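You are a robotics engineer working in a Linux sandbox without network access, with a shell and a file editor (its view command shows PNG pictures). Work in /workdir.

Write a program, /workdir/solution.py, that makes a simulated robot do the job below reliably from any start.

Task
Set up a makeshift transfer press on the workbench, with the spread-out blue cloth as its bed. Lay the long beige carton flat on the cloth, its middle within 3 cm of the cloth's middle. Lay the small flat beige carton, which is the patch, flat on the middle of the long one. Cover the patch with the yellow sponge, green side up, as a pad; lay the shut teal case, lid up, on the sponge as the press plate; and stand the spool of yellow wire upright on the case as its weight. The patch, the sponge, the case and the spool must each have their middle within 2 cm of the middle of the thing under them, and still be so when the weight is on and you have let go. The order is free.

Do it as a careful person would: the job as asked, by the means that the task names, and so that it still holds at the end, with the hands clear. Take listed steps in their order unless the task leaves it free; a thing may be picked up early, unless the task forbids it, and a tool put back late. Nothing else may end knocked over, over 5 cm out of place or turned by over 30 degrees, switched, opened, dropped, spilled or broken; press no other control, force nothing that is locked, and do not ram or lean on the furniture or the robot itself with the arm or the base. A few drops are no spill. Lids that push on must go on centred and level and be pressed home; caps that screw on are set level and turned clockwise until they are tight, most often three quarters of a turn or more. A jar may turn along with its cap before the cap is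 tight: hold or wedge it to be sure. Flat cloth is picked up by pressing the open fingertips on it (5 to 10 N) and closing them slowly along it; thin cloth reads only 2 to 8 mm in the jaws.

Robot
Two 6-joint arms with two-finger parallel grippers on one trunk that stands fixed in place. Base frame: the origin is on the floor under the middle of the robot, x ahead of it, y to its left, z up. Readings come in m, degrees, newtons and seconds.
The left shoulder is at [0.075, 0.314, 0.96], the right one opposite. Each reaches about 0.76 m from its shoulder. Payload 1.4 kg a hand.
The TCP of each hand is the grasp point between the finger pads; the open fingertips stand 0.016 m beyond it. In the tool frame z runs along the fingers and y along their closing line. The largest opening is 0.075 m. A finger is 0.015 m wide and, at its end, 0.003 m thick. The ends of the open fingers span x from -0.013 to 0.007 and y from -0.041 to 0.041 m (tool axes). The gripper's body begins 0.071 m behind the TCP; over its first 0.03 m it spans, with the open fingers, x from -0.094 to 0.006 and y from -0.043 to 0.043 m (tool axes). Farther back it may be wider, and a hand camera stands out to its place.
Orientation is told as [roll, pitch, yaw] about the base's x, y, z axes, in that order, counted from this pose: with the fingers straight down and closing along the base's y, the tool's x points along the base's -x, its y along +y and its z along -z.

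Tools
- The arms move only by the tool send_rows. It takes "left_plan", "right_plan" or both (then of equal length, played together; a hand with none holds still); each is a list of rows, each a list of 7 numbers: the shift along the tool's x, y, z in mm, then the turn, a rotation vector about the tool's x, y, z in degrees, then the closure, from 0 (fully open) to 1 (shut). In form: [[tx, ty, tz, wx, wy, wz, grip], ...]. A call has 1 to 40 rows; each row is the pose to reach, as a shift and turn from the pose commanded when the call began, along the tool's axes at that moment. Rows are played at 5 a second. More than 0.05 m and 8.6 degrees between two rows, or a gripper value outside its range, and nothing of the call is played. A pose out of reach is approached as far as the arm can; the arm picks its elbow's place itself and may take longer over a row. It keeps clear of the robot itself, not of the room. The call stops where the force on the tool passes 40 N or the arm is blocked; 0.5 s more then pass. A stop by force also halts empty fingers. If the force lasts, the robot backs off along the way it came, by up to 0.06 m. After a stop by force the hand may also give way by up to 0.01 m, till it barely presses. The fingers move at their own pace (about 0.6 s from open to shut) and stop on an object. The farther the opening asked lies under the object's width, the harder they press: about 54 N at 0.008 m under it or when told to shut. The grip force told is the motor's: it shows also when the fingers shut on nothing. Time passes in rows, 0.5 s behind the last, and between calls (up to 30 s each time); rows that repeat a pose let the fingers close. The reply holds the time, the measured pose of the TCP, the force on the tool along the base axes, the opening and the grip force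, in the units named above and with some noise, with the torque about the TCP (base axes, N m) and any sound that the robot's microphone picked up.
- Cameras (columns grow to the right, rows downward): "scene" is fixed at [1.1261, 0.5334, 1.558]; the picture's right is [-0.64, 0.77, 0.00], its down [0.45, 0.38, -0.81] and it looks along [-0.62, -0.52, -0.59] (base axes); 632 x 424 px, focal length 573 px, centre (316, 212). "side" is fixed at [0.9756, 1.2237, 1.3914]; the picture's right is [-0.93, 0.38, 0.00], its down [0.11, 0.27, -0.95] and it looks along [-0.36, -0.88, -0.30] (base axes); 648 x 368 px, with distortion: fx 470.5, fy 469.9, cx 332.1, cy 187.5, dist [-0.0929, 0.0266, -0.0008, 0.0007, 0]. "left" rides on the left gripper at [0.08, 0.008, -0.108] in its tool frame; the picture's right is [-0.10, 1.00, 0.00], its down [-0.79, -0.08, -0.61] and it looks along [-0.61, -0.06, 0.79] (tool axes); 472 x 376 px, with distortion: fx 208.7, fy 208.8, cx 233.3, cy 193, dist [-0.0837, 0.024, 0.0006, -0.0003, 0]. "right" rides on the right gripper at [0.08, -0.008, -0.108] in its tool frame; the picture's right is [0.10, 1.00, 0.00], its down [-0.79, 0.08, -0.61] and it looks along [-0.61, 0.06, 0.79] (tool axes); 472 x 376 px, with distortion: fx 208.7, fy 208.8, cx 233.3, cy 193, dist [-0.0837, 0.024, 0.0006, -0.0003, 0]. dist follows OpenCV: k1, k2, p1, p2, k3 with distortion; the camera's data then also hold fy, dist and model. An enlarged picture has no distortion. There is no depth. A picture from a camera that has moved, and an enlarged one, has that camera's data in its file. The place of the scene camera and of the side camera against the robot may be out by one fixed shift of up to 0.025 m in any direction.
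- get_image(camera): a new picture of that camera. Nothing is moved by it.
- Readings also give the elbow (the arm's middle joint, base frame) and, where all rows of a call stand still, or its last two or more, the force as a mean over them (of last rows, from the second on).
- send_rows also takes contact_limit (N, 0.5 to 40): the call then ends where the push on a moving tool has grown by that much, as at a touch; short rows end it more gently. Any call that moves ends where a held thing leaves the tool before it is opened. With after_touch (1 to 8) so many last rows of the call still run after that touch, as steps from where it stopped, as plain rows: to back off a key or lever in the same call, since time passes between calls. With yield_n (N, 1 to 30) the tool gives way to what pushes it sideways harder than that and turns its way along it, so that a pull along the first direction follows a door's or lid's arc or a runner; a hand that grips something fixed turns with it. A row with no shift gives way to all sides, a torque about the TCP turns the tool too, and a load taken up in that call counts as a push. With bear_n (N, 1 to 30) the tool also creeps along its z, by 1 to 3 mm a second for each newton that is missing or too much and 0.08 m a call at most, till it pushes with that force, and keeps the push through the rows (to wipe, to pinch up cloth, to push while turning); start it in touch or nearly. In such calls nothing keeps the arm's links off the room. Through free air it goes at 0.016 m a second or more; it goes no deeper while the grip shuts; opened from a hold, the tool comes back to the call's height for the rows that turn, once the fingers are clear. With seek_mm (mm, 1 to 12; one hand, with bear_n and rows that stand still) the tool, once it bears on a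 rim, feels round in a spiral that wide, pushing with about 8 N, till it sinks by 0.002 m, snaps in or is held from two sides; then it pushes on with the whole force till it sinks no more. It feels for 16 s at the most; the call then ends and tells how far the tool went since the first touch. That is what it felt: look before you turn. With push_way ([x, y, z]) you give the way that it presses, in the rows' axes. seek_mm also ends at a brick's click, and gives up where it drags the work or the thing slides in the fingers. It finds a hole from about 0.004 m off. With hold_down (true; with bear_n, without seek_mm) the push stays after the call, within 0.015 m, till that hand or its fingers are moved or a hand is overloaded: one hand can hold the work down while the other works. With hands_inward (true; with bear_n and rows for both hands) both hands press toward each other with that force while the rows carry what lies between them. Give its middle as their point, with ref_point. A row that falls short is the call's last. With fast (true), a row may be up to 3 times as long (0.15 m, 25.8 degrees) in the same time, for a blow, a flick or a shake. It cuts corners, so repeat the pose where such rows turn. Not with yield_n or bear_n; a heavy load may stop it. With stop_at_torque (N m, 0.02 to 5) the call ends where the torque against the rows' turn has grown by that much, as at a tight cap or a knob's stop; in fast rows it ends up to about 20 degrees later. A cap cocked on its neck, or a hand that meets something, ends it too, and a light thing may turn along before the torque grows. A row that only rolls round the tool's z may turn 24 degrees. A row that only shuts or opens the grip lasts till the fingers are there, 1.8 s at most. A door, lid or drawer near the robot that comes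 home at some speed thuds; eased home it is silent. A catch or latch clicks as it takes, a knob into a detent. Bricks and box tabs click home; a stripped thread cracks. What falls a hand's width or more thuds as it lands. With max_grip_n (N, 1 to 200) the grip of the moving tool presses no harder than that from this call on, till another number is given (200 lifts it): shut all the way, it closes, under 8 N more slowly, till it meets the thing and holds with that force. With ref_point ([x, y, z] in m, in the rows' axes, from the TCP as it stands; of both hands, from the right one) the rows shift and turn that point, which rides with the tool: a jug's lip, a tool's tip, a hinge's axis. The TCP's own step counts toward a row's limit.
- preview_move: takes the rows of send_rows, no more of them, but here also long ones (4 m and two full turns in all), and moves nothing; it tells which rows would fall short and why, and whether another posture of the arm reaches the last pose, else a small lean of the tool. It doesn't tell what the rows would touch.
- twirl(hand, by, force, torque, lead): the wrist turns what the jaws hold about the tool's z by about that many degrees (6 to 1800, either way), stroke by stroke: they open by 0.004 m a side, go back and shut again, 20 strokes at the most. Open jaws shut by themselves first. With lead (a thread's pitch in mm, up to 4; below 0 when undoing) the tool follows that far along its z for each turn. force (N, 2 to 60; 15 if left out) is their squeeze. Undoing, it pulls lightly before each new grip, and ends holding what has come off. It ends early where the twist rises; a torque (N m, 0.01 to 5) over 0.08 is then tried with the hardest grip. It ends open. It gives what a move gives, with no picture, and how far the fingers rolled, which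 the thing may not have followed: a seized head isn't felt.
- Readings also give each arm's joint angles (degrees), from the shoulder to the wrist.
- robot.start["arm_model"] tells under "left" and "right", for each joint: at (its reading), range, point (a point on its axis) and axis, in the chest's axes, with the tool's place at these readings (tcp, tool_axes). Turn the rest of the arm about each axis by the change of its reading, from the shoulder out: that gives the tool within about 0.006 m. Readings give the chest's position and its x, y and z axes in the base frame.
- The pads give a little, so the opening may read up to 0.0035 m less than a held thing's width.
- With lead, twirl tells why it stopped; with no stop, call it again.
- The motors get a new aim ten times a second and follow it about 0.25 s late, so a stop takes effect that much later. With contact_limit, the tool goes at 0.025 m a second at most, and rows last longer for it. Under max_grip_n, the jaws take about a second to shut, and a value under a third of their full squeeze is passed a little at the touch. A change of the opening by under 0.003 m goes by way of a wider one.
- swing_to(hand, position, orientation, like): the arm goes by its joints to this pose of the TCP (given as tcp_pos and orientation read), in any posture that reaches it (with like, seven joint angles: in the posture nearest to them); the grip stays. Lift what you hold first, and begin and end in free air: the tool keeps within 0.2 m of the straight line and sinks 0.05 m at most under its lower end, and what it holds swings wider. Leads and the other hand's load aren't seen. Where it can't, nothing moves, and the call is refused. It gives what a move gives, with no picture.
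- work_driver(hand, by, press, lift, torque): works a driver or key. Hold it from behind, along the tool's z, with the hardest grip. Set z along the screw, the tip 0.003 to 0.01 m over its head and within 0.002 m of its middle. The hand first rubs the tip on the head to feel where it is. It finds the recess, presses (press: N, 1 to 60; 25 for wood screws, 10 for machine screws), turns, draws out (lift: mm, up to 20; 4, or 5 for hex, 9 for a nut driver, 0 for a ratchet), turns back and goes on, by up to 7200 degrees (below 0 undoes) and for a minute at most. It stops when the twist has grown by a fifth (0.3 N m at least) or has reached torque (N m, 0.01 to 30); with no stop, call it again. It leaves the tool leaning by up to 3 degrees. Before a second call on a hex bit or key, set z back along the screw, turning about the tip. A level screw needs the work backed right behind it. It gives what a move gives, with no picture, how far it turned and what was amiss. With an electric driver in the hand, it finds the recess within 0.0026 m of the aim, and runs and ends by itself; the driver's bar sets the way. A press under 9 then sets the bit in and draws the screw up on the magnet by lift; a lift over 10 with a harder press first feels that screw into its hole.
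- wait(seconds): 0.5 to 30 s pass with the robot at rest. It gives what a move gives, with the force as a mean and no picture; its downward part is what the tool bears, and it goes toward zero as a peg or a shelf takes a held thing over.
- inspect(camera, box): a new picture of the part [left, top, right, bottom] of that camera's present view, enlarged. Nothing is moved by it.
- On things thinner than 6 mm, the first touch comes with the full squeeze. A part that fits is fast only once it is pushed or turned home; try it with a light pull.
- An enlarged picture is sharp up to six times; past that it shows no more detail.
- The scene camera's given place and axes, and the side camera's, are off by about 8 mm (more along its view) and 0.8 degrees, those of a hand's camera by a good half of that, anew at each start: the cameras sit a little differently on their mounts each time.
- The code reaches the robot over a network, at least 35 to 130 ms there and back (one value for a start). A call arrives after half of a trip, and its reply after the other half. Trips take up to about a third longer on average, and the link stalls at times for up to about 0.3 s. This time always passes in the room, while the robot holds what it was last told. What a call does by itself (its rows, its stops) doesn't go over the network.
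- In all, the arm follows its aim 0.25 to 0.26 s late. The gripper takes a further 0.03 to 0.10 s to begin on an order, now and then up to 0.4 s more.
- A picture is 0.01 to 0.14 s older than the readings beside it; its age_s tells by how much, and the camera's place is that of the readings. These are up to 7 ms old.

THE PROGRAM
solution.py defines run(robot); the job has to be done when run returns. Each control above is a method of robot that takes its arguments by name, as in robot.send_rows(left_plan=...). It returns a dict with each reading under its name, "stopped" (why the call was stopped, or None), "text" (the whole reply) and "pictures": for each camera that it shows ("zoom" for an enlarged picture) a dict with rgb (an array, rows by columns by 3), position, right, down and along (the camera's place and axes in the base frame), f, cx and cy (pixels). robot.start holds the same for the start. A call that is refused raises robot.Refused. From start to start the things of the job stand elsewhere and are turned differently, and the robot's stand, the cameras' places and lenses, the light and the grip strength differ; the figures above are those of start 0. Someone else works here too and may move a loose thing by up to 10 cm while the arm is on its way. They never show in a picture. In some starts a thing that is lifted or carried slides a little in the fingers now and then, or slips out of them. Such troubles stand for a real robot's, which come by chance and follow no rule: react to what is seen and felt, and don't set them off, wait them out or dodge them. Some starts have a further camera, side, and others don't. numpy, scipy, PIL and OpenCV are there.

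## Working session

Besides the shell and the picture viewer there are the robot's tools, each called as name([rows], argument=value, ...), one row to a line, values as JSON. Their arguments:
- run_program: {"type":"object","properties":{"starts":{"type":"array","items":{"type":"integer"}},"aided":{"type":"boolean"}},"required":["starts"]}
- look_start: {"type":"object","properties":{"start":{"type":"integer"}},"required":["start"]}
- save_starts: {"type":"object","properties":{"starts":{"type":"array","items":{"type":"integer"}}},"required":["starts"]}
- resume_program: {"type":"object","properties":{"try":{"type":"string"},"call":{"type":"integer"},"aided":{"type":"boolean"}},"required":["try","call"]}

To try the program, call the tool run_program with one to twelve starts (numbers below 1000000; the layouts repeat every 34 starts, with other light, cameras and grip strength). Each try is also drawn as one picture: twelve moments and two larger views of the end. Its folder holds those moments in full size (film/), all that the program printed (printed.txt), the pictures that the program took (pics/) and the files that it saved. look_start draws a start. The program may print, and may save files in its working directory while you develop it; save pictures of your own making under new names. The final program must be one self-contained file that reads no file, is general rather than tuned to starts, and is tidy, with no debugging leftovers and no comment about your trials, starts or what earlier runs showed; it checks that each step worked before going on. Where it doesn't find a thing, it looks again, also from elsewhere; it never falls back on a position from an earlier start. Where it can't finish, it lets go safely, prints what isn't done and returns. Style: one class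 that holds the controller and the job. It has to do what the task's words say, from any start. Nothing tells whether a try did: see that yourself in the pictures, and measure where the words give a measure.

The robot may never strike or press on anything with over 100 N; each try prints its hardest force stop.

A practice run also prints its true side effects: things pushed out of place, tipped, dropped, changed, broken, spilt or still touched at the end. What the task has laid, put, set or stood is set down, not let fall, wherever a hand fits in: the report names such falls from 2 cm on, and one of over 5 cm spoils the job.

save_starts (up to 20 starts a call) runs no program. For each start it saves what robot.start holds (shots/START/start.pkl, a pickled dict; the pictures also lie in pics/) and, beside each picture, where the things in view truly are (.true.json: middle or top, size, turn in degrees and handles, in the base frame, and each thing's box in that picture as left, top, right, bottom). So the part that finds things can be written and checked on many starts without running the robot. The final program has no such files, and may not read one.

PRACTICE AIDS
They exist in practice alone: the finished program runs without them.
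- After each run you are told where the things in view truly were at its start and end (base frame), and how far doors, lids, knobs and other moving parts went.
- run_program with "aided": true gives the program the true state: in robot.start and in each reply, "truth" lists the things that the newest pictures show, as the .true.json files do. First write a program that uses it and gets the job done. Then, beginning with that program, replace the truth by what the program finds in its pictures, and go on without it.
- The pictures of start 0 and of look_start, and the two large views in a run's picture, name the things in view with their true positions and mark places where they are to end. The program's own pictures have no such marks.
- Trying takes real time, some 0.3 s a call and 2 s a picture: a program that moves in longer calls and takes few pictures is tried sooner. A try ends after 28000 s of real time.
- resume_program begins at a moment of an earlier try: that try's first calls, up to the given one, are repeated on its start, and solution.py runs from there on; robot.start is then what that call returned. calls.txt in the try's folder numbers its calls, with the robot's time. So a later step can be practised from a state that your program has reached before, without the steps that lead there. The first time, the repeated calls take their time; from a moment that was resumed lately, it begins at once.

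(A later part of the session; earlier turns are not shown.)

```bash
cd /workdir/dev; cat src/d_plan.py src/e_move.py
```

```text
    # ------------------------------------------------------------------ reach and room

    @staticmethod
    def joints_for(hand, poses):
        """Joint angles (degrees) that give tool poses as read, and the distance from shoulder to wrist link."""
        fingers, across = poses[..., :3, 2], poses[..., :3, 0]
        wrist = poses[..., :3, :3] @ WRIST + poses[..., :3, 3] - ARM_BASE[hand]
        outward = unit(wrist * [1, 1, 0])
        pitch = np.arctan2(np.sum(fingers * outward, -1), fingers[..., 2]) % (2 * np.pi)
        out = np.sum(wrist * outward, -1) - SHOULDER - WRIST_LINK * np.sin(pitch)
        up = wrist[..., 2] - WRIST_LINK * np.cos(pitch)
        stretch = np.hypot(out, up)
        bend = np.arccos(np.clip((stretch ** 2 - UPPER_ARM ** 2 - FOREARM ** 2) / (2 * UPPER_ARM * FOREARM), -1, 1))
        lean = np.arctan2(out, up) - np.arctan2(FOREARM * np.sin(bend), UPPER_ARM + FOREARM * np.cos(bend))
        elbow = bend + np.radians(FOREARM_BEND)
        swing = np.arcsin(np.sum(fingers * np.cross(UP, outward), -1))
        unrolled = np.cos(pitch)[..., None] * outward - np.sin(pitch)[..., None] * UP
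        roll = np.arctan2(np.sum(across * np.cross(fingers, unrolled), -1), np.sum(across * unrolled, -1))
        angles = np.stack([np.radians(heading(wrist)), lean, elbow, pitch - lean - elbow, swing, roll], -1)
        return np.degrees(angles), stretch

    @staticmethod
    def pose_for(hand, joints):
        """The tool pose that these joint angles give."""
        azimuth, lean, elbow, flex, swing, roll = joints
        links = [(90, SHOULDER), (lean, UPPER_ARM), (lean + elbow - FOREARM_BEND, FOREARM),
                 (lean + elbow + flex, WRIST_LINK)]
        wrist = ARM_BASE[hand] + turn("z", azimuth) @ sum(turn("y", angle) @ UP * length for angle, length in links)
        axes = turn("z", azimuth) @ turn("y", lean + elbow + flex) @ turn("x", -swing) @ turn("z", roll)
        return frame(wrist - axes @ WRIST, axes)

    def as_read(self, hand, poses):
        """What the readings will be when the tool truly has these poses."""
        shift, twist = self.errors[hand]
        return frame(poses[..., :3, 3] - shift, poses[..., :3, :3] @ twist.T)

    def as_true(self, hand, pose):
        """Where the tool truly is when it is read at this pose."""
        shift, twist = self.errors[hand]
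        return frame(pose[:3, 3] + shift, pose[:3, :3] @ twist)

    def slack(self, hand, poses):
        """How far (m) true tool poses lie inside the arm's reach; the wrist's limits count as reach."""
        joints, stretch = self.joints_for(hand, self.as_read(hand, poses))
        wrist_room = np.min([86, 86, 116] - abs(joints[..., 3:]), -1)
        return np.minimum(np.minimum(FULL_STRETCH - stretch, stretch - 0.18), 0.002 * wrist_room)

    @staticmethod
    def distance(poses, balls, name, place):
        """Least distance between a thing and balls that ride on the poses."""
        length, width, height = SIZE[name]
        corner = width / 2 if name == SPOOL else 0
        local = carry(np.linalg.inv(place) @ poses, balls[:, :3])
        flat = abs(local[..., :2]) - [length / 2 - corner, width / 2 - corner]
        beside = np.maximum(np.linalg.norm(np.maximum(flat, 0), axis=-1) - corner, 0)
        return np.min(np.hypot(beside, np.maximum(local[..., 2] - height, 0)) - balls[:, 3], -1)

    def wall_gap(self, poses, balls):
        """Least distance between the wall and balls that ride on the poses."""
        return self.wall[3] - np.max(carry(poses, balls[:, :3]) @ self.wall[:3] + balls[:, 3], -1)

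    def room(self, hand, poses, floor, others, fingers=OPEN_FINGERS, spare=0.0):
        """For tool poses at a thing lying at height `floor`: cost of their tightness (infinite where they
        cannot be had with so much to spare), and per other thing whether it is in the way."""
        slack, wall = self.slack(hand, poses), self.wall_gap(poses, np.vstack([HAND_BALLS, fingers]))
        lowest = np.min(carry(poses, HAND_BALLS[:, :3])[..., 2] - HAND_BALLS[:, 3], -1) - BENCH
        cost = 2 * (ramp(slack, 0.025, 0) ** 2 + ramp(lowest, 0.024, 0) ** 2 + ramp(wall, 0.03, 0) ** 2)
        cost[np.minimum(slack, np.minimum(lowest, wall - 0.002)) < spare] = np.inf
        blocked = {}
        for name, place in others.items():
            gap = self.distance(poses, HAND_BALLS, name, place)
            if place[2, 3] + SIZE[name][2] > floor + 0.005:
                gap = np.minimum(gap, self.distance(poses, fingers, name, place) + 0.003)
            cost += 2 * ramp(gap, 0.025, 0.005) ** 2
            blocked[name] = gap < 0.004 + spare
        return cost, blocked

    @staticmethod
    def grasps(name, place):
        """Ways to take a thing: the tool's poses in the thing's frame, and what speaks against each."""
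        spots, sides, skews, heights, _ = GRASPS[name]
        skews = sorted({sign * skew for skew in skews for sign in (-1, 1)})
        spot, side, end, skew, height, tilt = np.array(list(product(
            spots, sides, (0, 180), skews, heights, (0, 10, 20, 26, 32, 38, 42, 46, 49, 52, 54, 56, 58)))).T
        axes = turn("z", side + end + skew) @ turn("y", -tilt) @ FINGERS_DOWN
        position = turn("z", side + end)[:, :, 0] * spot[:, None] - axes @ PAD
        on_cloth = 0.0015 * (place[2, 3] > BENCH + 0.003)
        position[:, 2] = height + on_cloth + 0.016 * np.cos(np.radians(tilt)) + 0.007 * np.sin(np.radians(tilt))
        cost = (((tilt - 34) / 25) ** 2 + (skew / max(skews[-1], 1)) ** 2 + 150 * (height - heights[0])
                + 2 * (spot / min(spots)) ** 2 + 0.2 * (side * (name == PATCH) > 0))
        return frame(position, axes), cost

    @staticmethod
    def clamped(name, held):
        """A thing's poses in the tool's frame once the shutting jaws have squared and centred it."""
        across = held[..., 1, :3] * [1, 1, 0]
        if name != SPOOL:
            across = across * (abs(across) == abs(across).max(-1, keepdims=True))
        twist = np.cross((held[..., :3, :3] @ unit(across)[..., None])[..., 0], [0, 1, 0])
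        axes = Rotation.from_rotvec(twist).as_matrix()
        position = (axes @ (held[..., :3, 3] - PAD)[..., None])[..., 0] + PAD
        return frame(position * [1, 0, 1], axes @ held[..., :3, :3])

    @staticmethod
    def fingertip_holds(name):
        """Ways to press the shut fingers on a thing's top: the tool's poses in the thing's frame, and what
        speaks against each.  Rolled on its side, the hand can lie flatter and so reaches farther."""
        length, width, top = SIZE[name]
        ends = {LONG: (-0.06, 0.06)}.get(name, (0,))
        end, short, side, tilt, roll = np.array(list(product(
            ends, np.linspace(0, width / 2 - 0.007, 4), range(0, 360, 6), (20, 32, 44, 52, 58, 62, 66, 70, 74, 78, 82),
            (-78, -62, -30, 0, 30, 62, 78)))).T
        axes = turn("z", side) @ turn("y", -tilt) @ FINGERS_DOWN @ turn("z", roll)
        tips = np.array(list(product((-0.002, 0.006), (-0.003, 0.003), [0.016]))) @ np.swapaxes(axes, 1, 2)
        lowest = tips[np.arange(len(tips)), tips[..., 2].argmin(1)]
        position = end[:, None] * [1, 0, 0] - turn("z", side)[:, :, 0] * short[:, None] + top * UP - lowest
        return frame(position, axes), 150 * short + ((tilt - 34) / 35) ** 2

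    def stroke(self, name, hand):
        """The shift that brings a thing within a hand's easy reach and off the wall, without running it into
        the cloth's rim or over the bench's edge; and the things in its way."""
        place = self.places[name]
        shifts = lattice(0.08, 0.08, 0, step=0.01)
        lengths = np.linalg.norm(shifts, axis=1)
        moved = nudge(place, shifts)
        rim = np.array([(*corner, 0) for corner in slab(*SIZE[name][:2], [(0, 0)], SIZE[name][1] / 2.1)[::3, :3]])
        centres = moved[:, :3, 3]
        radii = np.linalg.norm((self.as_read(hand, moved)[:, :3, 3] - ARM_BASE[hand])[:, :2], axis=1)
        cost = (60 * np.maximum(radii - EASY_REACH[name], 0)
                + 80 * np.maximum(0.095 - self.wall_gap(moved, np.zeros((1, 4))), 0) + 10 * lengths + 4 * radii
                + 80 * np.maximum(0.04 - self.depth(self.bench, centres), 0))
        if place[2, 3] < BENCH + 0.003:
            cost += 100 * np.maximum(self.depth(self.cloth, carry(moved, rim[:, :3])).max(1) + 0.008, 0)
        hits = {other: np.minimum(*(self.distance(nudge(place, share * shifts), rim, other, pose) for share in (0.5, 1)))
                < min(0.008, self.distance(place, rim, other, pose) - 0.001)
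                for other, pose in self.places.items() if other != name}
        cost += sum((9 if other in self.pile else 2) * hit for other, hit in hits.items())
        best = np.where((lengths > 0.025) & (lengths < 0.085), cost, np.inf).argmin()
        return shifts[best], [other for other in hits if hits[other][best]]

    @staticmethod
    def depth(outline, points):
        """How far points lie inside an outline."""
        depths = [cv2.pointPolygonTest(outline, (x, y), True) for x, y, _ in points.reshape(-1, 3).tolist()]
        return np.reshape(depths, points.shape[:-1])

    def settings(self, hand, name, held, goal, others):
        """For each way of holding a thing (its poses in the tool's frame): the best tool pose for setting it
        down at the goal, level if at all possible, and its cost."""
        level = np.linalg.inv(held)[:, None]
        veer, dip = np.array(list(product((0, -10, 10, -20, 20, -32, 32, -45, 45), (0, -4, 4, -9, 9)))).T
        level = frame(axes=turn("z", -heading(np.cross(level[..., :3, 1], UP)))) @ level
        goals = goal + SIZE[name][0] / 2 * np.radians(abs(dip))[:, None] * UP
        poses = frame(goals, turn("z", heading(goal - ARM_BASE[hand]) + veer) @ turn("y", dip)) @ level
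        cost, blocked = self.room(hand, poses, goal[2], others)
        cost += 2 * ramp(self.slack(hand, nudge(poses, 0.035 * UP)), 0.035, 0) ** 2
        cost += (veer / 40) ** 2 + abs(dip) + np.where(sum(blocked.values()), np.inf, 0)
        best, rows = cost.argmin(1), np.arange(len(held))
        return poses[rows, best], cost[rows, best]

    def plan(self, name, goal, hands=HANDS, sliding=False, near=None):
        """The best way to take a thing, or to slide it: the hand, its pose, and the things in the way.  A thing
        is taken so that it can be set down at the goal, if there is one.  With `near`, the hand is already at
        the thing and is to turn little from that pose.  None if it cannot be done."""
        place, best = self.places[name], None
        others = {other: pose for other, pose in self.places.items() if other != name}
        local, base_cost = self.fingertip_holds(name) if sliding else self.grasps(name, place)
        for hand in hands:
            reached = np.flatnonzero(self.slack(hand, place @ local) > -0.002)
            poses = place @ local[reached]
            limits = place[2, 3], others, SHUT_FINGERS if sliding else OPEN_FINGERS, 0.003 if near is None else -0.002
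            cost, blocked = self.room(hand, poses, *limits)
            stroke, blockers = self.stroke(name, hand) if sliding else (None, [])
            for share in (0.5, 1) if sliding else ():
                for other, hit in self.room(hand, nudge(poses, share * stroke), *limits)[1].items():
                    blocked[other] |= hit
            cost += base_cost[reached] + np.sum((self.joints_for(hand, poses)[0][:, 4:] / 60) ** 2, 1)
            cost += sum((12 if other in self.pile else 4) * hit for other, hit in blocked.items())
            if near is not None:
                cost += 4 * np.sum((poses - near)[:, :3, :3] ** 2, (1, 2))
            short = [k for k in np.argsort(cost)[:150] if np.isfinite(cost[k])]
            if short and goal is not None:
                held = self.clamped(name, np.linalg.inv(local[reached[short]]))
                cost[short] += np.minimum(self.settings(hand, name, held, goal, others)[1], 9)
            k = min(short, key=cost.__getitem__, default=None)
            if short and (best is None or cost[k] < best.cost):
                blockers += [other for other in blocked if blocked[other][k]]
                best = SimpleNamespace(hand=hand, sliding=sliding, pose=poses[k], stroke=stroke, cost=cost[k],
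                                       blockers=[other for other in blockers if other not in self.pile])
        return best

    @staticmethod
    def inward(hand, pose):
        """The level direction from a pose to the arm's base."""
        return unit((ARM_BASE[hand] - pose[:3, 3]) * [1, 1, 0])
    # ------------------------------------------------------------------ moving

    def read_pose(self, hand):
        axes = Rotation.from_euler("xyz", self.readings[hand + "_orientation"], degrees=True).as_matrix()
        return frame(self.readings[hand + "_tcp_pos"], axes @ FINGERS_DOWN)

    def tool(self, hand):
        return self.as_true(hand, self.read_pose(hand))

    def gap(self, hand):
        return self.readings[hand + "_finger_gap"]

    def take_aim(self, hand):
        """Command the pose that the tool is read at, so that the commanded pose is known again."""
        pose = self.aims[hand] = self.read_pose(hand)
        self.drags[hand] = np.zeros(6)
        angles = Rotation.from_matrix(pose[:3, :3] @ FINGERS_DOWN).as_euler("xyz", degrees=True)
        try:
            self.readings = self.robot.swing_to(hand=hand, position=pose[:3, 3].tolist(), orientation=angles.tolist(),
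                                                like=list(self.readings[hand + "_joint angles"]))
        except self.robot.Refused:
            pass

    def send(self, hand, poses, **options):
        """Play commanded poses, in as many rows as their distances take.  A call that is stopped is a setback."""
        path = []
        for start, goal in zip([self.aims[hand], *poses], poses):
            shift = goal[:3, 3] - start[:3, 3]
            twist = Rotation.from_matrix(goal[:3, :3] @ start[:3, :3].T).as_rotvec()
            count = 1 + int(max(np.linalg.norm(shift) / 0.04, np.degrees(np.linalg.norm(twist)) / 8))
            path += [nudge(start, shift * k / count, twist * k / count) for k in range(1, count + 1)]
        for first in range(0, len(path), 40):
            steps = np.linalg.inv(self.aims[hand]) @ path[first:first + 40]
            rows = np.c_[1000 * steps[:, :3, 3], Rotation.from_matrix(steps[:, :3, :3]).as_rotvec(degrees=True),
                         np.full(len(steps), self.grips[hand])]
            self.readings = self.robot.send_rows(**{hand + "_plan": rows.tolist()}, **options)
            self.aims[hand] = self.aims[hand] @ steps[-1]
            stop = self.readings["stopped"] or ""
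            if stop:
                self.take_aim(hand)
            if hand in self.held and ("left the tool" in stop or self.gap(hand) < 0.008):
                raise Setback(f"the {self.held.pop(hand)[0]} slipped out of the fingers")
            if stop:
                raise Setback(f"the {hand} arm was stopped")

    def follow(self, hand, poses, presses=0.0):
        """Lead the tool through true poses.  Each joint is commanded ahead by what friction and load hold
        it back, and by what it takes to press down with so many newtons at each pose."""
        have = self.joints_for(hand, self.read_pose(hand))[0]
        limit = 2.5 * JOINT_PLAY + 1.2
        lead = np.clip(self.joints_for(hand, self.aims[hand])[0] - have, -limit, limit)
        wants, commands = self.joints_for(hand, self.as_read(hand, poses))[0], []
        for want, press in zip(wants, np.broadcast_to(presses, len(poses))):
            change = (np.sign(want - have) - self.drags[hand]) * (1 - np.exp(-abs(want - have) / 0.25))
            self.drags[hand] += change
            lead, have = lead + JOINT_PLAY * change, want
            joints = want + lead
            if press:
                heights = np.array([self.pose_for(hand, want + step)[2, 3] for step in np.eye(6)])
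                levers = (heights - self.pose_for(hand, want)[2, 3]) / np.radians(1)
                joints -= np.degrees(press * levers / JOINT_STIFFNESS)
            joints = np.clip(joints, [-140, -85, FOREARM_BEND + 5, -87, -87, -117], [165, 115, 170, 87, 87, 117])
            commands.append(self.pose_for(hand, joints))
        self.send(hand, np.array(commands))

    @staticmethod
    def between(hand, start, goal, step):
        """Poses from start to goal, eased in and out, along an arc about the arm's base."""
        offsets = [pose[:3, 3] - ARM_BASE[hand] for pose in (start, goal)]
        sweep = wrap(heading(offsets[1]) - heading(offsets[0]))
        swung_back = turn("z", -sweep)
        twist = Rotation.from_matrix(start[:3, :3].T @ swung_back @ goal[:3, :3]).as_rotvec()
        rows = max(np.linalg.norm(offsets[1] - offsets[0]) / step, (np.degrees(np.linalg.norm(twist)) + abs(sweep)) / 6)
        share = 0.5 - 0.5 * np.cos(np.linspace(0, np.pi, int(1.6 * rows) + 2)[1:, None])
        straight = frame(offsets[0] + share * (swung_back @ offsets[1] - offsets[0]),
                         start[:3, :3] @ Rotation.from_rotvec(share * twist).as_matrix())
        return frame(ARM_BASE[hand], turn("z", share[:, 0] * sweep)) @ straight

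    def glide(self, hand, goal, tolerance=None, step=0.012):
        """Move straight to a true pose; with a tolerance, correct until the readings are that near to it."""
        self.follow(hand, self.between(hand, self.tool(hand), goal, step))
        for _ in range(3 if tolerance else 0):
            if np.linalg.norm(self.tool(hand)[:3, 3] - goal[:3, 3]) < tolerance:
                break
            self.follow(hand, self.between(hand, self.tool(hand), goal, 0.003))

    def settle(self, hand):
        """Wait until the arm has stopped swaying."""
        for _ in range(4):
            before = self.tool(hand)[:3, 3]
            self.readings = self.robot.wait(seconds=0.7)
            if np.linalg.norm(self.tool(hand)[:3, 3] - before) < 0.0008:
                break

    def bulk(self, hand):
        """Balls that fill the hand and its load, in the tool's frame."""
        if hand not in self.held:
            return np.vstack([HAND_BALLS, SHUT_FINGERS if self.grips[hand] else OPEN_FINGERS])
        name, held = self.held[hand]
        spots = carry(held, np.vstack([part.spots[::5] for part in PARTS[name]]))
        return np.vstack([HAND_BALLS, OPEN_FINGERS, np.c_[spots, np.zeros(len(spots))]])

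    def clearance(self, hand, poses):
        """Least distance of the hand and its load from the bench and from the things on it."""
        balls = self.bulk(hand)
        gaps = [self.distance(poses, balls, name, place) for name, place in self.places.items()]
        return np.min([np.min(carry(poses, balls[:, :3])[..., 2] - balls[:, 3], -1) - CLOTH_TOP, *gaps], 0)

    def off_wall(self, hand, poses, margin):
        """The poses, moved away from the wall where the hand comes nearer to it than the margin."""
        return nudge(poses, np.minimum(self.wall_gap(poses, self.bulk(hand)) - margin, 0)[..., None] * self.wall[:3])

    def travel(self, hand, goal):
        """Go to a true pose in free air, on the lowest path that stays clear of everything."""
        ends = np.array([self.tool(hand), goal])
        step = 0.018 if hand in self.held else 0.028

        def margin(path, at_ends, most):
            away = np.linalg.norm((path[:, None] - ends)[..., :2, 3], axis=2)
            return np.minimum(np.min(at_ends + 0.4 * away, 1), most)

        path = self.between(hand, *ends, step)
        for level in np.arange(ends[:, 2, 3].min() + 0.01, 1.15, 0.01):
            if np.all(self.clearance(hand, path) >= margin(path, self.clearance(hand, ends) - 0.004, 0.032)):
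                break
            corners = ends.copy()
            corners[:, 2, 3] = np.maximum(ends[:, 2, 3], level)
            stations = [ends[0], *(self.within_reach(hand, corner) for corner in corners), goal]
            path = np.vstack([self.between(hand, a, b, step) for a, b in zip(stations, stations[1:])])
        self.follow(hand, self.off_wall(hand, path, margin(path, self.wall_gap(ends, self.bulk(hand)), 0.03)))

    def within_reach(self, hand, pose):
        """The pose, drawn in toward the arm's base as far as it takes to reach it."""
        options = nudge(pose, np.arange(0, 0.2, 0.002)[:, None] * self.inward(hand, pose))
        stretch = self.joints_for(hand, self.as_read(hand, options))[1]
        return options[np.argmax(stretch < FULL_STRETCH - 0.002)]

    def stand_off(self, hand, pose, height):
        """A pose above the given one, and a little back along the fingers."""
        return self.within_reach(hand, nudge(pose, height * (UP - 0.5 * pose[:3, 2] * [1, 1, 0])))

    @staticmethod
    def radial_pose(hand, azimuth, radius, height, tilt):
        axes = turn("z", azimuth)
        position = ARM_BASE[hand] * [1, 1, 0] + axes @ [radius, 0, height]
        return frame(position, axes @ turn("y", -tilt) @ FINGERS_DOWN)

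    def free_height(self):
        """A height at which the empty hand is clear of everything on the bench."""
        return max([1.0, *(place[2, 3] + SIZE[name][2] + 0.05 for name, place in self.places.items())])

    def park(self, hand):
        """Draw the arm in, out of the other's way and out of the scene camera's view of the bench."""
        rest = self.radial_pose(hand, self.homes[hand], 0.28, 1.08, 28)
        if np.linalg.norm(self.tool(hand)[:3, 3] - rest[:3, 3]) > 0.04:
            self.travel(hand, rest)

    def rise(self, hand, height):
        """Move straight up, as far as the arm's reach allows."""
        self.glide(hand, self.within_reach(hand, nudge(self.tool(hand), height * UP)), 0.012)

    def set_grip(self, hand, closure, force=200):
        if closure != self.grips[hand]:
            self.grips[hand] = closure
            self.send(hand, np.repeat(self.aims[hand][None], 3, 0), max_grip_n=force)
```

```bash
cd /workdir/dev; cat src/f_look.py
```

```text
    # ------------------------------------------------------------------ finding things

    def resting_height(self, spot):
        return CLOTH_TOP if self.cloth is not None and self.depth(self.cloth, spot) > 0 else BENCH

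    def hand_parts(self, hand):
        """The parts of a hand that hide things from its camera, with their poses in the tool's frame."""
        return [(GRIPPER_BODY, frame()), *((FINGERS[side], frame([0, side * self.gap(hand) / 2, 0])) for side in FINGERS)]

    def screens(self, skip=(), hand=None):
        """The parts that may hide things: other things, and the hand that looks, with its load."""
        parts = [(part, place) for name, place in self.places.items() if name not in skip for part in PARTS[name]]
        if hand:
            tool = self.tool(hand)
            parts += [(part, tool @ pose) for part, pose in self.hand_parts(hand)]
            if hand in self.held and self.held[hand][0] not in skip:
                name, held = self.held[hand]
                parts += [(part, tool @ held) for part in PARTS[name]]
        return parts

    def find_cloth(self, view):
        """Note the cloth's outline and middle, if enough of it shows."""
        mask = cv2.morphologyEx((view.likeness["blue"] > 0.5).astype(np.uint8), cv2.MORPH_OPEN, np.ones((3, 3)))
        patches = sorted(cv2.findContours(mask, cv2.RETR_EXTERNAL, cv2.CHAIN_APPROX_NONE)[0], key=cv2.contourArea)
        rims = [self.unproject(view, patch[:, 0], CLOTH_TOP)[:, :2] for patch in patches[::-1][:4] if len(patch) > 40]
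        if rims:
            rim = np.vstack([rim for rim in rims if np.linalg.norm(rim.mean(0) - rims[0].mean(0)) < 0.25])
            outline = cv2.convexHull(rim.astype(np.float32))
            centre, sides, _ = cv2.minAreaRect(outline)
            if 0.28 < min(sides) and max(sides) < 0.40:
                self.cloth, self.middle = outline, np.array(centre)

    def find_wall(self, view):
        """Note the bench's longest edge that has the whole robot on its inner side: the wall stands behind it."""
        top = np.maximum(view.likeness["wood"] * ramp(view.tint[..., 2], -1.1, -0.7), view.likeness["blue"]) > 0.5
        top = cv2.morphologyEx(top.astype(np.uint8), cv2.MORPH_CLOSE, np.ones((3, 3)))
        top = cv2.morphologyEx(top, cv2.MORPH_OPEN, np.ones((7, 7)))
        longest = 10
        for patch in sorted(cv2.findContours(top, cv2.RETR_EXTERNAL, cv2.CHAIN_APPROX_NONE)[0], key=cv2.contourArea)[-1:]:
            pixels = patch[np.all((patch > 2) & (patch < np.array(top.shape[::-1]) - 3), 2)]
            rim = self.unproject(view, pixels, BENCH) * [1, 1, 0]
            rim = rim[np.linalg.norm(rim, axis=1) < 1.3]
            self.bench = cv2.convexHull(self.unproject(view, patch[:, 0], BENCH)[:, :2].astype(np.float32))
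            for outward, along, _ in np.swapaxes(turn("z", np.arange(0, 360, 0.5)), 1, 2):
                offset = np.percentile(rim @ outward, 97)
                edge = rim[abs(rim @ outward - offset) < 0.006]
                length = len(np.unique(np.round(edge @ along, 2)))
                if length > longest and max(base @ outward for base in ARM_BASE.values()) + 0.05 < offset < 0.9:
                    longest, self.wall = length, (edge, outward, along)
        if longest > 10:
            edge, outward, along = self.wall
            slope, offset = np.polyfit(edge @ along, edge @ outward, 1)
            self.wall = np.r_[outward - slope * along, offset + WALL_GAP]

    def best_match(self, view, name, pose, span, rise, screens):
        """The pose near the given one, at any heading, in which the thing's colours match best."""
        shifts, best = lattice(span, span, rise), (-1, pose)
        for yaw in range(0, 180, {SPOOL: 180, LONG: 6}.get(name, 15)):
            turned = nudge(pose, 0, np.radians(yaw) * UP)
            scores = self.match(view, {name: turned}, shifts, screens)
            if scores.max() > best[0]:
                best = scores.max(), nudge(turned, shifts[scores.argmax()])
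        return best

    def likely_places(self, view, name):
        """Poses at which the bench, seen from above, shows the thing's top, its flank, and bare ground around."""
        length, width, height = SIZE[name]
        grid = np.mgrid[0.15:1.05:0.004, -0.9:0.7:0.004, BENCH + height:1].squeeze().transpose(1, 2, 0)
        pixels = self.project(view, grid)[0]
        top, flank, wood, cloth = (self.sample(view.likeness[colour], pixels)
                                   for colour in (PARTS[name][-1].colour, PARTS[name][0].colour, "wood", "blue"))
        around = (1 - top) * (0.3 + 0.7 * np.max([flank, wood, cloth], 0))
        offsets = np.mgrid[-0.1:0.101:0.004, -0.1:0.101:0.004].transpose(1, 2, 0)
        yaws, scores = np.arange(0, 180, 10), []
        for yaw in yaws:
            beyond = np.max(abs(offsets @ turn("z", yaw)[:2, :2]) - [length / 2, width / 2], -1)
            inside, ring = (mask / mask.sum() for mask in (beyond < -0.002, (beyond > 0.002) & (beyond < 0.016)))
            scores.append(cv2.filter2D(top, -1, inside) * cv2.filter2D(around, -1, ring)
                          * (0.4 + 0.6 * ramp(cv2.filter2D(flank, -1, ring), 0, 0.1)))
        best = np.max(scores, 0)
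        peaks = np.argwhere((best == cv2.dilate(best, np.ones((15, 15)))) & (best > 0.08))
        for row, column in sorted(peaks, key=lambda peak: -best[tuple(peak)])[:4]:
            spot = grid[row, column]
            yaw = yaws[np.argmax([score[row, column] for score in scores])]
            yield frame([*spot[:2], self.resting_height(spot)], turn("z", yaw))

    def search(self, view, name, screens):
        """Look for a thing all over a picture, and on the pile if it comes next.  Gives what might be it:
        scores (0 to 1) and poses."""
        guesses = []
        for pose in self.likely_places(view, name):
            guesses += [pose, self.best_match(view, name, pose, 0.012, 0, screens)[1]]
        if self.pile and name == LAYERS[len(self.pile)]:
            guesses.append(self.best_match(view, name, frame(self.goal_of(name)), 0.032, 0, screens)[1])
        return [self.confirm(view, name, guess, screens) for guess in guesses]

    def locate(self, view, names, hand=None):
        """Note where a picture shows these loose things.  No two things can be at the same place."""
        screens, finds = self.screens(set(LAYERS) - set(self.pile), hand), []
        settled = {name: place for name, place in self.places.items() if name not in names}

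        def apart(name, place):
            return not any(self.overlap(name, place, *entry) for entry in settled.items())

        for name in names:
            options = [self.confirm(view, name, self.places[name], screens)] if name in self.places else []
            if not options or options[0][0] < 0.6:
                options = [option for option in options + self.search(view, name, screens) if apart(name, option[1])]
                if hand is None and max((score for score, _ in options), default=0) < 0.6:
                    options = self.confirm_closely(name, options, screens)
            finds += [(score, name, place) for score, place in options if score > 0.38]
        for _, name, place in sorted(finds, key=lambda find: -find[0]):
            if name not in settled and apart(name, place):
                self.places[name] = settled[name] = place
                if place[2, 3] > CLOTH_TOP + 0.008:
                    self.pile.append(name)

    def overlap(self, name, place, other, pose):
        """Whether the middle of either thing lies in the other."""
        return min(self.distance(place, np.array([[0, 0, SIZE[name][2] / 2, 0]]), other, pose),
                   self.distance(pose, np.array([[0, 0, SIZE[other][2] / 2, 0]]), name, place)) < 0.004

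    def confirm_closely(self, name, options, screens):
        """Judge the best few doubtful finds anew, each in an enlarged scene picture."""
        judged = []
        for score, place in sorted(options, key=lambda option: -option[0]):
            if score > 0.12 and len(judged) < 3 and not any(self.overlap(name, place, name, pose) for _, pose in judged):
                view = self.scene_view(self.corners(name, place))
                guesses = place, self.best_match(view, name, place, 0.012, 0, screens)[1]
                judged.append(max((self.confirm(view, name, guess, screens) for guess in guesses), key=lambda o: o[0]))
        return judged

    def confirm(self, view, name, pose, screens):
        """Fit a lying thing in a picture whose camera may be nearer or farther than thought.  Gives a score
        (0 to 1) and the thing's pose."""
        moved, found = self.fit(view, {name: pose}, {name: [0.04, 0.04, 0.03, 0, 0, 0.3]}, [0] * 6, UP, screens, 0.008)
        ray = moved[name][:3, 3] + SIZE[name][2] / 2 * UP - view.pose[:3, 3]
        rise = pose[2, 3] - moved[name][2, 3]
        score = found[name] * self.match(view, moved, np.zeros((1, 3)), screens)[0] * ramp(abs(rise), 0.09, 0.05)
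        return score, nudge(moved[name], ray * rise / ray[2])

    def scene_view(self, around=None):
        """A picture from the scene camera: whole, or enlarged about some points."""
        if around is None:
            picture = self.robot.get_image(camera="scene")["pictures"]["scene"]
        else:
            whole = self.wholes["scene"]
            whole.pose = whole.pose if self.scene_pose is None else self.scene_pose
            picture = self.robot.inspect(camera="scene", box=self.box_about(whole, around, 12))["pictures"]["zoom"]
        view = self.view_of("scene", picture)
        view.pose = view.pose if self.scene_pose is None else self.scene_pose
        return view

    def box_about(self, view, points, margin):
        """The part of a picture, of the picture's own shape, that holds the points."""
        size = np.array(view.rgb.shape[1::-1])
        pixels = np.clip(self.project(view, points)[0], 0, size)
        half = size * np.clip(np.max((np.ptp(pixels, axis=0) + 2 * margin) / size), 0.2, 1) / 2
        centre = np.clip((pixels.min(0) + pixels.max(0)) / 2, half, size - half)
        return [int(edge) for edge in (*(centre - half), *(centre + half))]

    def survey(self):
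        """Look over the bench with the scene camera: the cloth, the pile, and the loose things."""
        view = self.scene_view()
        self.find_cloth(view)
        if self.pile:  # a layer that has slipped from the hand may lie on the pile and hide its top
            self.locate(view, [name for name in LAYERS[len(self.pile):][:1] if name not in self.places])
        self.check_pile(view)
        self.locate(view, [name for name in LAYERS if name not in self.pile and self.misses[name] < 2])
        if self.scene_pose is None:
            spreads = {name: [0.05, 0.05, 0, 0, 0, 0.2] for name in self.places}
            for _ in range(2):
                self.places.update(self.fit(view, self.places, spreads, [0, 0, 0.02, 0.012, 0.012, 0],
                                            view.pose[:3, 3], reach=0.004)[0])
            self.scene_pose = view.pose
            self.find_cloth(view)
            self.find_wall(view)

    def check_pile(self, whole):
        """Measure the pile in an enlarged scene picture.  Top layers that are not there are struck from it."""
        while self.pile:
            poses, shifts = self.as_stacked(self.pile), lattice(0.12, 0.12, 0)
            shift = shifts[self.match(whole, poses, shifts).argmax()]
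            poses = {name: nudge(pose, shift) for name, pose in poses.items()}
            view = self.scene_view(np.vstack([self.corners(name, pose) for name, pose in poses.items()]))
            moved, found = self.fit(view, poses, self.pile_spreads(self.pile), [0.01, 0.01, 0, 0, 0, 0.03],
                                    poses[LONG][:3, 3])
            if found[self.pile[-1]] > 0.45:
                self.places.update({name: self.scene_pose @ np.linalg.inv(view.pose) @ moved[name] for name in moved})
                return
            del self.places[self.pile.pop()]

    @staticmethod
    def pile_spreads(names):
        """How far the layers of a pile may lie from where they are thought to be."""
        spreads = {name: [0.0015, 0.0015, 0.001, 0.015, 0.015, 0.03] for name in names}
        spreads[names[-1]] = [0.004, 0.004, 0.001, 0.03, 0.03, 0.1]
        spreads[LONG][2:5] = 0, 0, 0
        return spreads

    def as_stacked(self, names):
        """The poses of the pile's layers if each lies level on the one under it."""
        heights = CLOTH_TOP + np.cumsum([0, *(SIZE[name][2] for name in names)])
        return {name: frame([*self.places[name][:2, 3], height], turn("z", heading(self.places[name][:3, 0])))
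                for name, height in zip(names, heights)}

    def look_around(self):
        """Look for what is missing from elsewhere: with the hands' cameras, and past the moved arms."""
        for hand, veer in product(HANDS, (0, -30, 30)):
            missing = [name for name in LAYERS if name not in self.places]
            if not missing and self.cloth is not None:
                break
            self.park(*set(HANDS) - {hand})
            toward = heading(np.r_[(0.5, 0) if self.cloth is None else self.middle, 0] - ARM_BASE[hand])
            self.travel(hand, self.off_wall(hand, self.radial_pose(hand, toward + veer, 0.34, 1.06, 22), 0.06))
            self.find_cloth(self.scene_view())
            self.locate(self.hand_view(hand), missing, hand)
            self.locate(self.scene_view(), [name for name in missing
                                            if name not in self.places and self.misses[name] < 2])

    def hand_view(self, hand, around=None, margin=0):
        """A picture from a hand's camera, whole or enlarged about some points, with the camera's true pose as
        far as it is known."""
        self.settle(hand)
        whole = self.wholes[hand]
        mount = nudge(self.mounts[hand], self.mount_errors.get(hand, 0))
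        whole.pose = self.tool(hand) @ mount
        if around is None:
            picture = self.robot.get_image(camera=hand)["pictures"][hand]
        else:
            picture = self.robot.inspect(camera=hand, box=self.box_about(whole, around, margin))["pictures"]["zoom"]
        view = self.view_of(hand, picture)
        view.read, view.mount = view.pose @ np.linalg.inv(self.mounts[hand]), mount
        view.pose = self.as_true(hand, view.read) @ mount
        return view

    def calibrate(self, hand):
        """Learn how the hand's camera really sits, from where it sees the fingertips.  What lies behind them
        may mislead, so two views have to agree."""
        for other in self.anchored - {hand}:
            self.errors[hand] = self.errors[other][0], np.eye(3)
        toward, findings = np.r_[self.middle, 0] - ARM_BASE[hand], []
        tips = np.array([TIP * [1, side, 1] for side in (-1, 1)])
        self.set_grip(hand, 0.0)
        for veer, draw_in in product((0, 12, -12), (0.1, 0.17)):
            radius = min(np.hypot(*toward[:2]), 0.56) - draw_in
            self.travel(hand, self.radial_pose(hand, heading(toward) + veer, radius, self.free_height(), 24))
            view = self.hand_view(hand, carry(self.tool(hand), tips), 50)
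            view.pose = view.mount
            pixels = [self.fingertip(view, pixel) for pixel in self.project(view, tips)[0]]
            if all(pixel is not None for pixel in pixels):
                rays = unit(np.c_[(pixels - view.centre) / view.focal, [1, 1]]) @ view.mount[:3, :3].T
                across = [np.eye(3) - np.outer(ray, ray) for ray in rays]
                error = np.linalg.solve(sum(across), across[0] @ tips[0] + across[1] @ tips[1]) - view.mount[:3, 3]
                for earlier in findings:
                    if np.linalg.norm(error - earlier) < 0.002:
                        self.mount_errors[hand] = (error + earlier) / 2
                        return
                findings.append(error)
        self.mount_errors[hand] = min(findings, key=np.linalg.norm, default=np.zeros(3))

    @staticmethod
    def fingertip(view, pixel):
        """The topmost point of the dark finger near a pixel, or None if what lies behind it is too dark."""
        half = int(0.1 * view.focal)
        corner = np.maximum(pixel.astype(int) - half, 0)
        light = view.rgb[corner[1]:corner[1] + 2 * half, corner[0]:corner[0] + 2 * half].max(2)
        light = cv2.resize(cv2.GaussianBlur(light, (0, 0), 0.5), None, fx=3, fy=3)
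        behind, finger = np.percentile(light[:half], 20), np.percentile(light[-half:], 8)
        labels = cv2.connectedComponents((light < (behind + finger) / 2).astype(np.uint8))[1]
        if behind < 1.6 * finger or not labels[-1].any():
            return None
        rows, columns = np.nonzero(labels == np.bincount(labels[-1][labels[-1] > 0]).argmax())
        top = columns[rows < rows.min() + 9]
        if min(rows.min(), top.min(), light.shape[1] - 1 - top.max()) == 0:
            return None
        return corner + np.array([top.mean() + 0.5, rows.min()]) / 3 - 0.5

    def corners(self, name, pose):
        return carry(pose, slab(*SIZE[name][:2], [(0, 0), (SIZE[name][2], 0)]))

    def look(self, hand, names, doubt):
        """Look at a thing, or at the layers of the stack, and at what the hand holds.  `doubt` tells how far
        (m) they may be from where they are thought to be.  Tells whether they were seen."""
        around = [self.corners(name, self.places[name]) for name in names]
        if hand in self.held:
            around.append(self.corners(self.held[hand][0], self.tool(hand) @ self.held[hand][1]))
        view = self.hand_view(hand, np.vstack(around), 15 + 1200 * doubt)
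        if hand in self.held:
            self.see_held(hand, view)
        return bool(names) and self.see_lying(hand, view, names, doubt)

    def see_lying(self, hand, view, names, doubt):
        """Fit lying things in a hand's picture, and learn from them where the hand truly is.  Tells whether the
        last of them was seen."""
        start, screens = view.pose, self.screens(names, hand)
        if len(names) == 1:
            poses, spreads = {names[0]: self.places[names[0]]}, {names[0]: [0, 0, 0, 0, 0, 0.2]}
            pose = self.best_match(view, names[0], poses[names[0]], doubt, min(doubt, 0.016), screens)[1]
            shift = pose[:3, 3] - poses[names[0]][:3, 3]
            guess = shift, {names[0]: nudge(pose, -shift)}
        else:
            poses, spreads = self.as_stacked(names), self.pile_spreads(names)
            shifts = lattice(doubt, doubt, min(doubt, 0.016), step=0.003)
            guess = shifts[np.argmax(self.match(view, poses, shifts, screens) - np.linalg.norm(shifts, axis=1))], poses
        best = None
        for shift, poses in ((np.zeros(3), poses), guess):
            view.pose = nudge(start, -shift)
            tool = view.pose @ np.linalg.inv(view.mount)
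            seen_from = self.screens(names) + [(part, nudge(pose, -shift)) for part, pose in self.screens(LAYERS, hand)]
            moved, found = self.fit(view, poses, spreads, [0.01, 0.01, 0.01, 0.03, 0.03, 0.002], tool[:3, 3], seen_from)
            score = np.mean(list(found.values())) + self.match(view, moved, np.zeros((1, 3)), seen_from)[0]
            if best is None or score > best[0] + 0.05:
                best = score, view.pose, moved, found
        score, view.pose, moved, found = best
        if max(found.values()) < 0.5:
            return False
        tool = view.pose @ np.linalg.inv(view.mount)
        self.errors[hand] = tool[:3, 3] - view.read[:3, 3], view.read[:3, :3].T @ tool[:3, :3]
        self.places.update({name: moved[name] for name in names if found[name] > 0.35})
        self.anchored.add(hand)
        return found[names[-1]] > 0.35

    def see_held(self, hand, view):
        """Fit the thing in the hand, which may have slid between the pads."""
        name, held = self.held[hand]
        view, screens = SimpleNamespace(**vars(view) | {"pose": view.mount}), self.hand_parts(hand)
        shifts = lattice(0.028, 0, 0.028)
        unlikely = 4 * np.linalg.norm(shifts, axis=1)
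        k, best = np.argmax(self.match(view, {name: held}, shifts, screens) - unlikely), 0.8
        for guess, doubt in ((held, 0), (nudge(held, shifts[k]), 0.03 + unlikely[k])):
            moved, found = self.fit(view, {name: guess}, {name: [0.004, 0.001, 0.004, 0, 0, 0]}, [0] * 6, UP, screens)
            score = found[name] + self.match(view, moved, np.zeros((1, 3)), screens)[0] - doubt
            if score > best:
                best, self.held[hand] = score, (name, moved[name])
```

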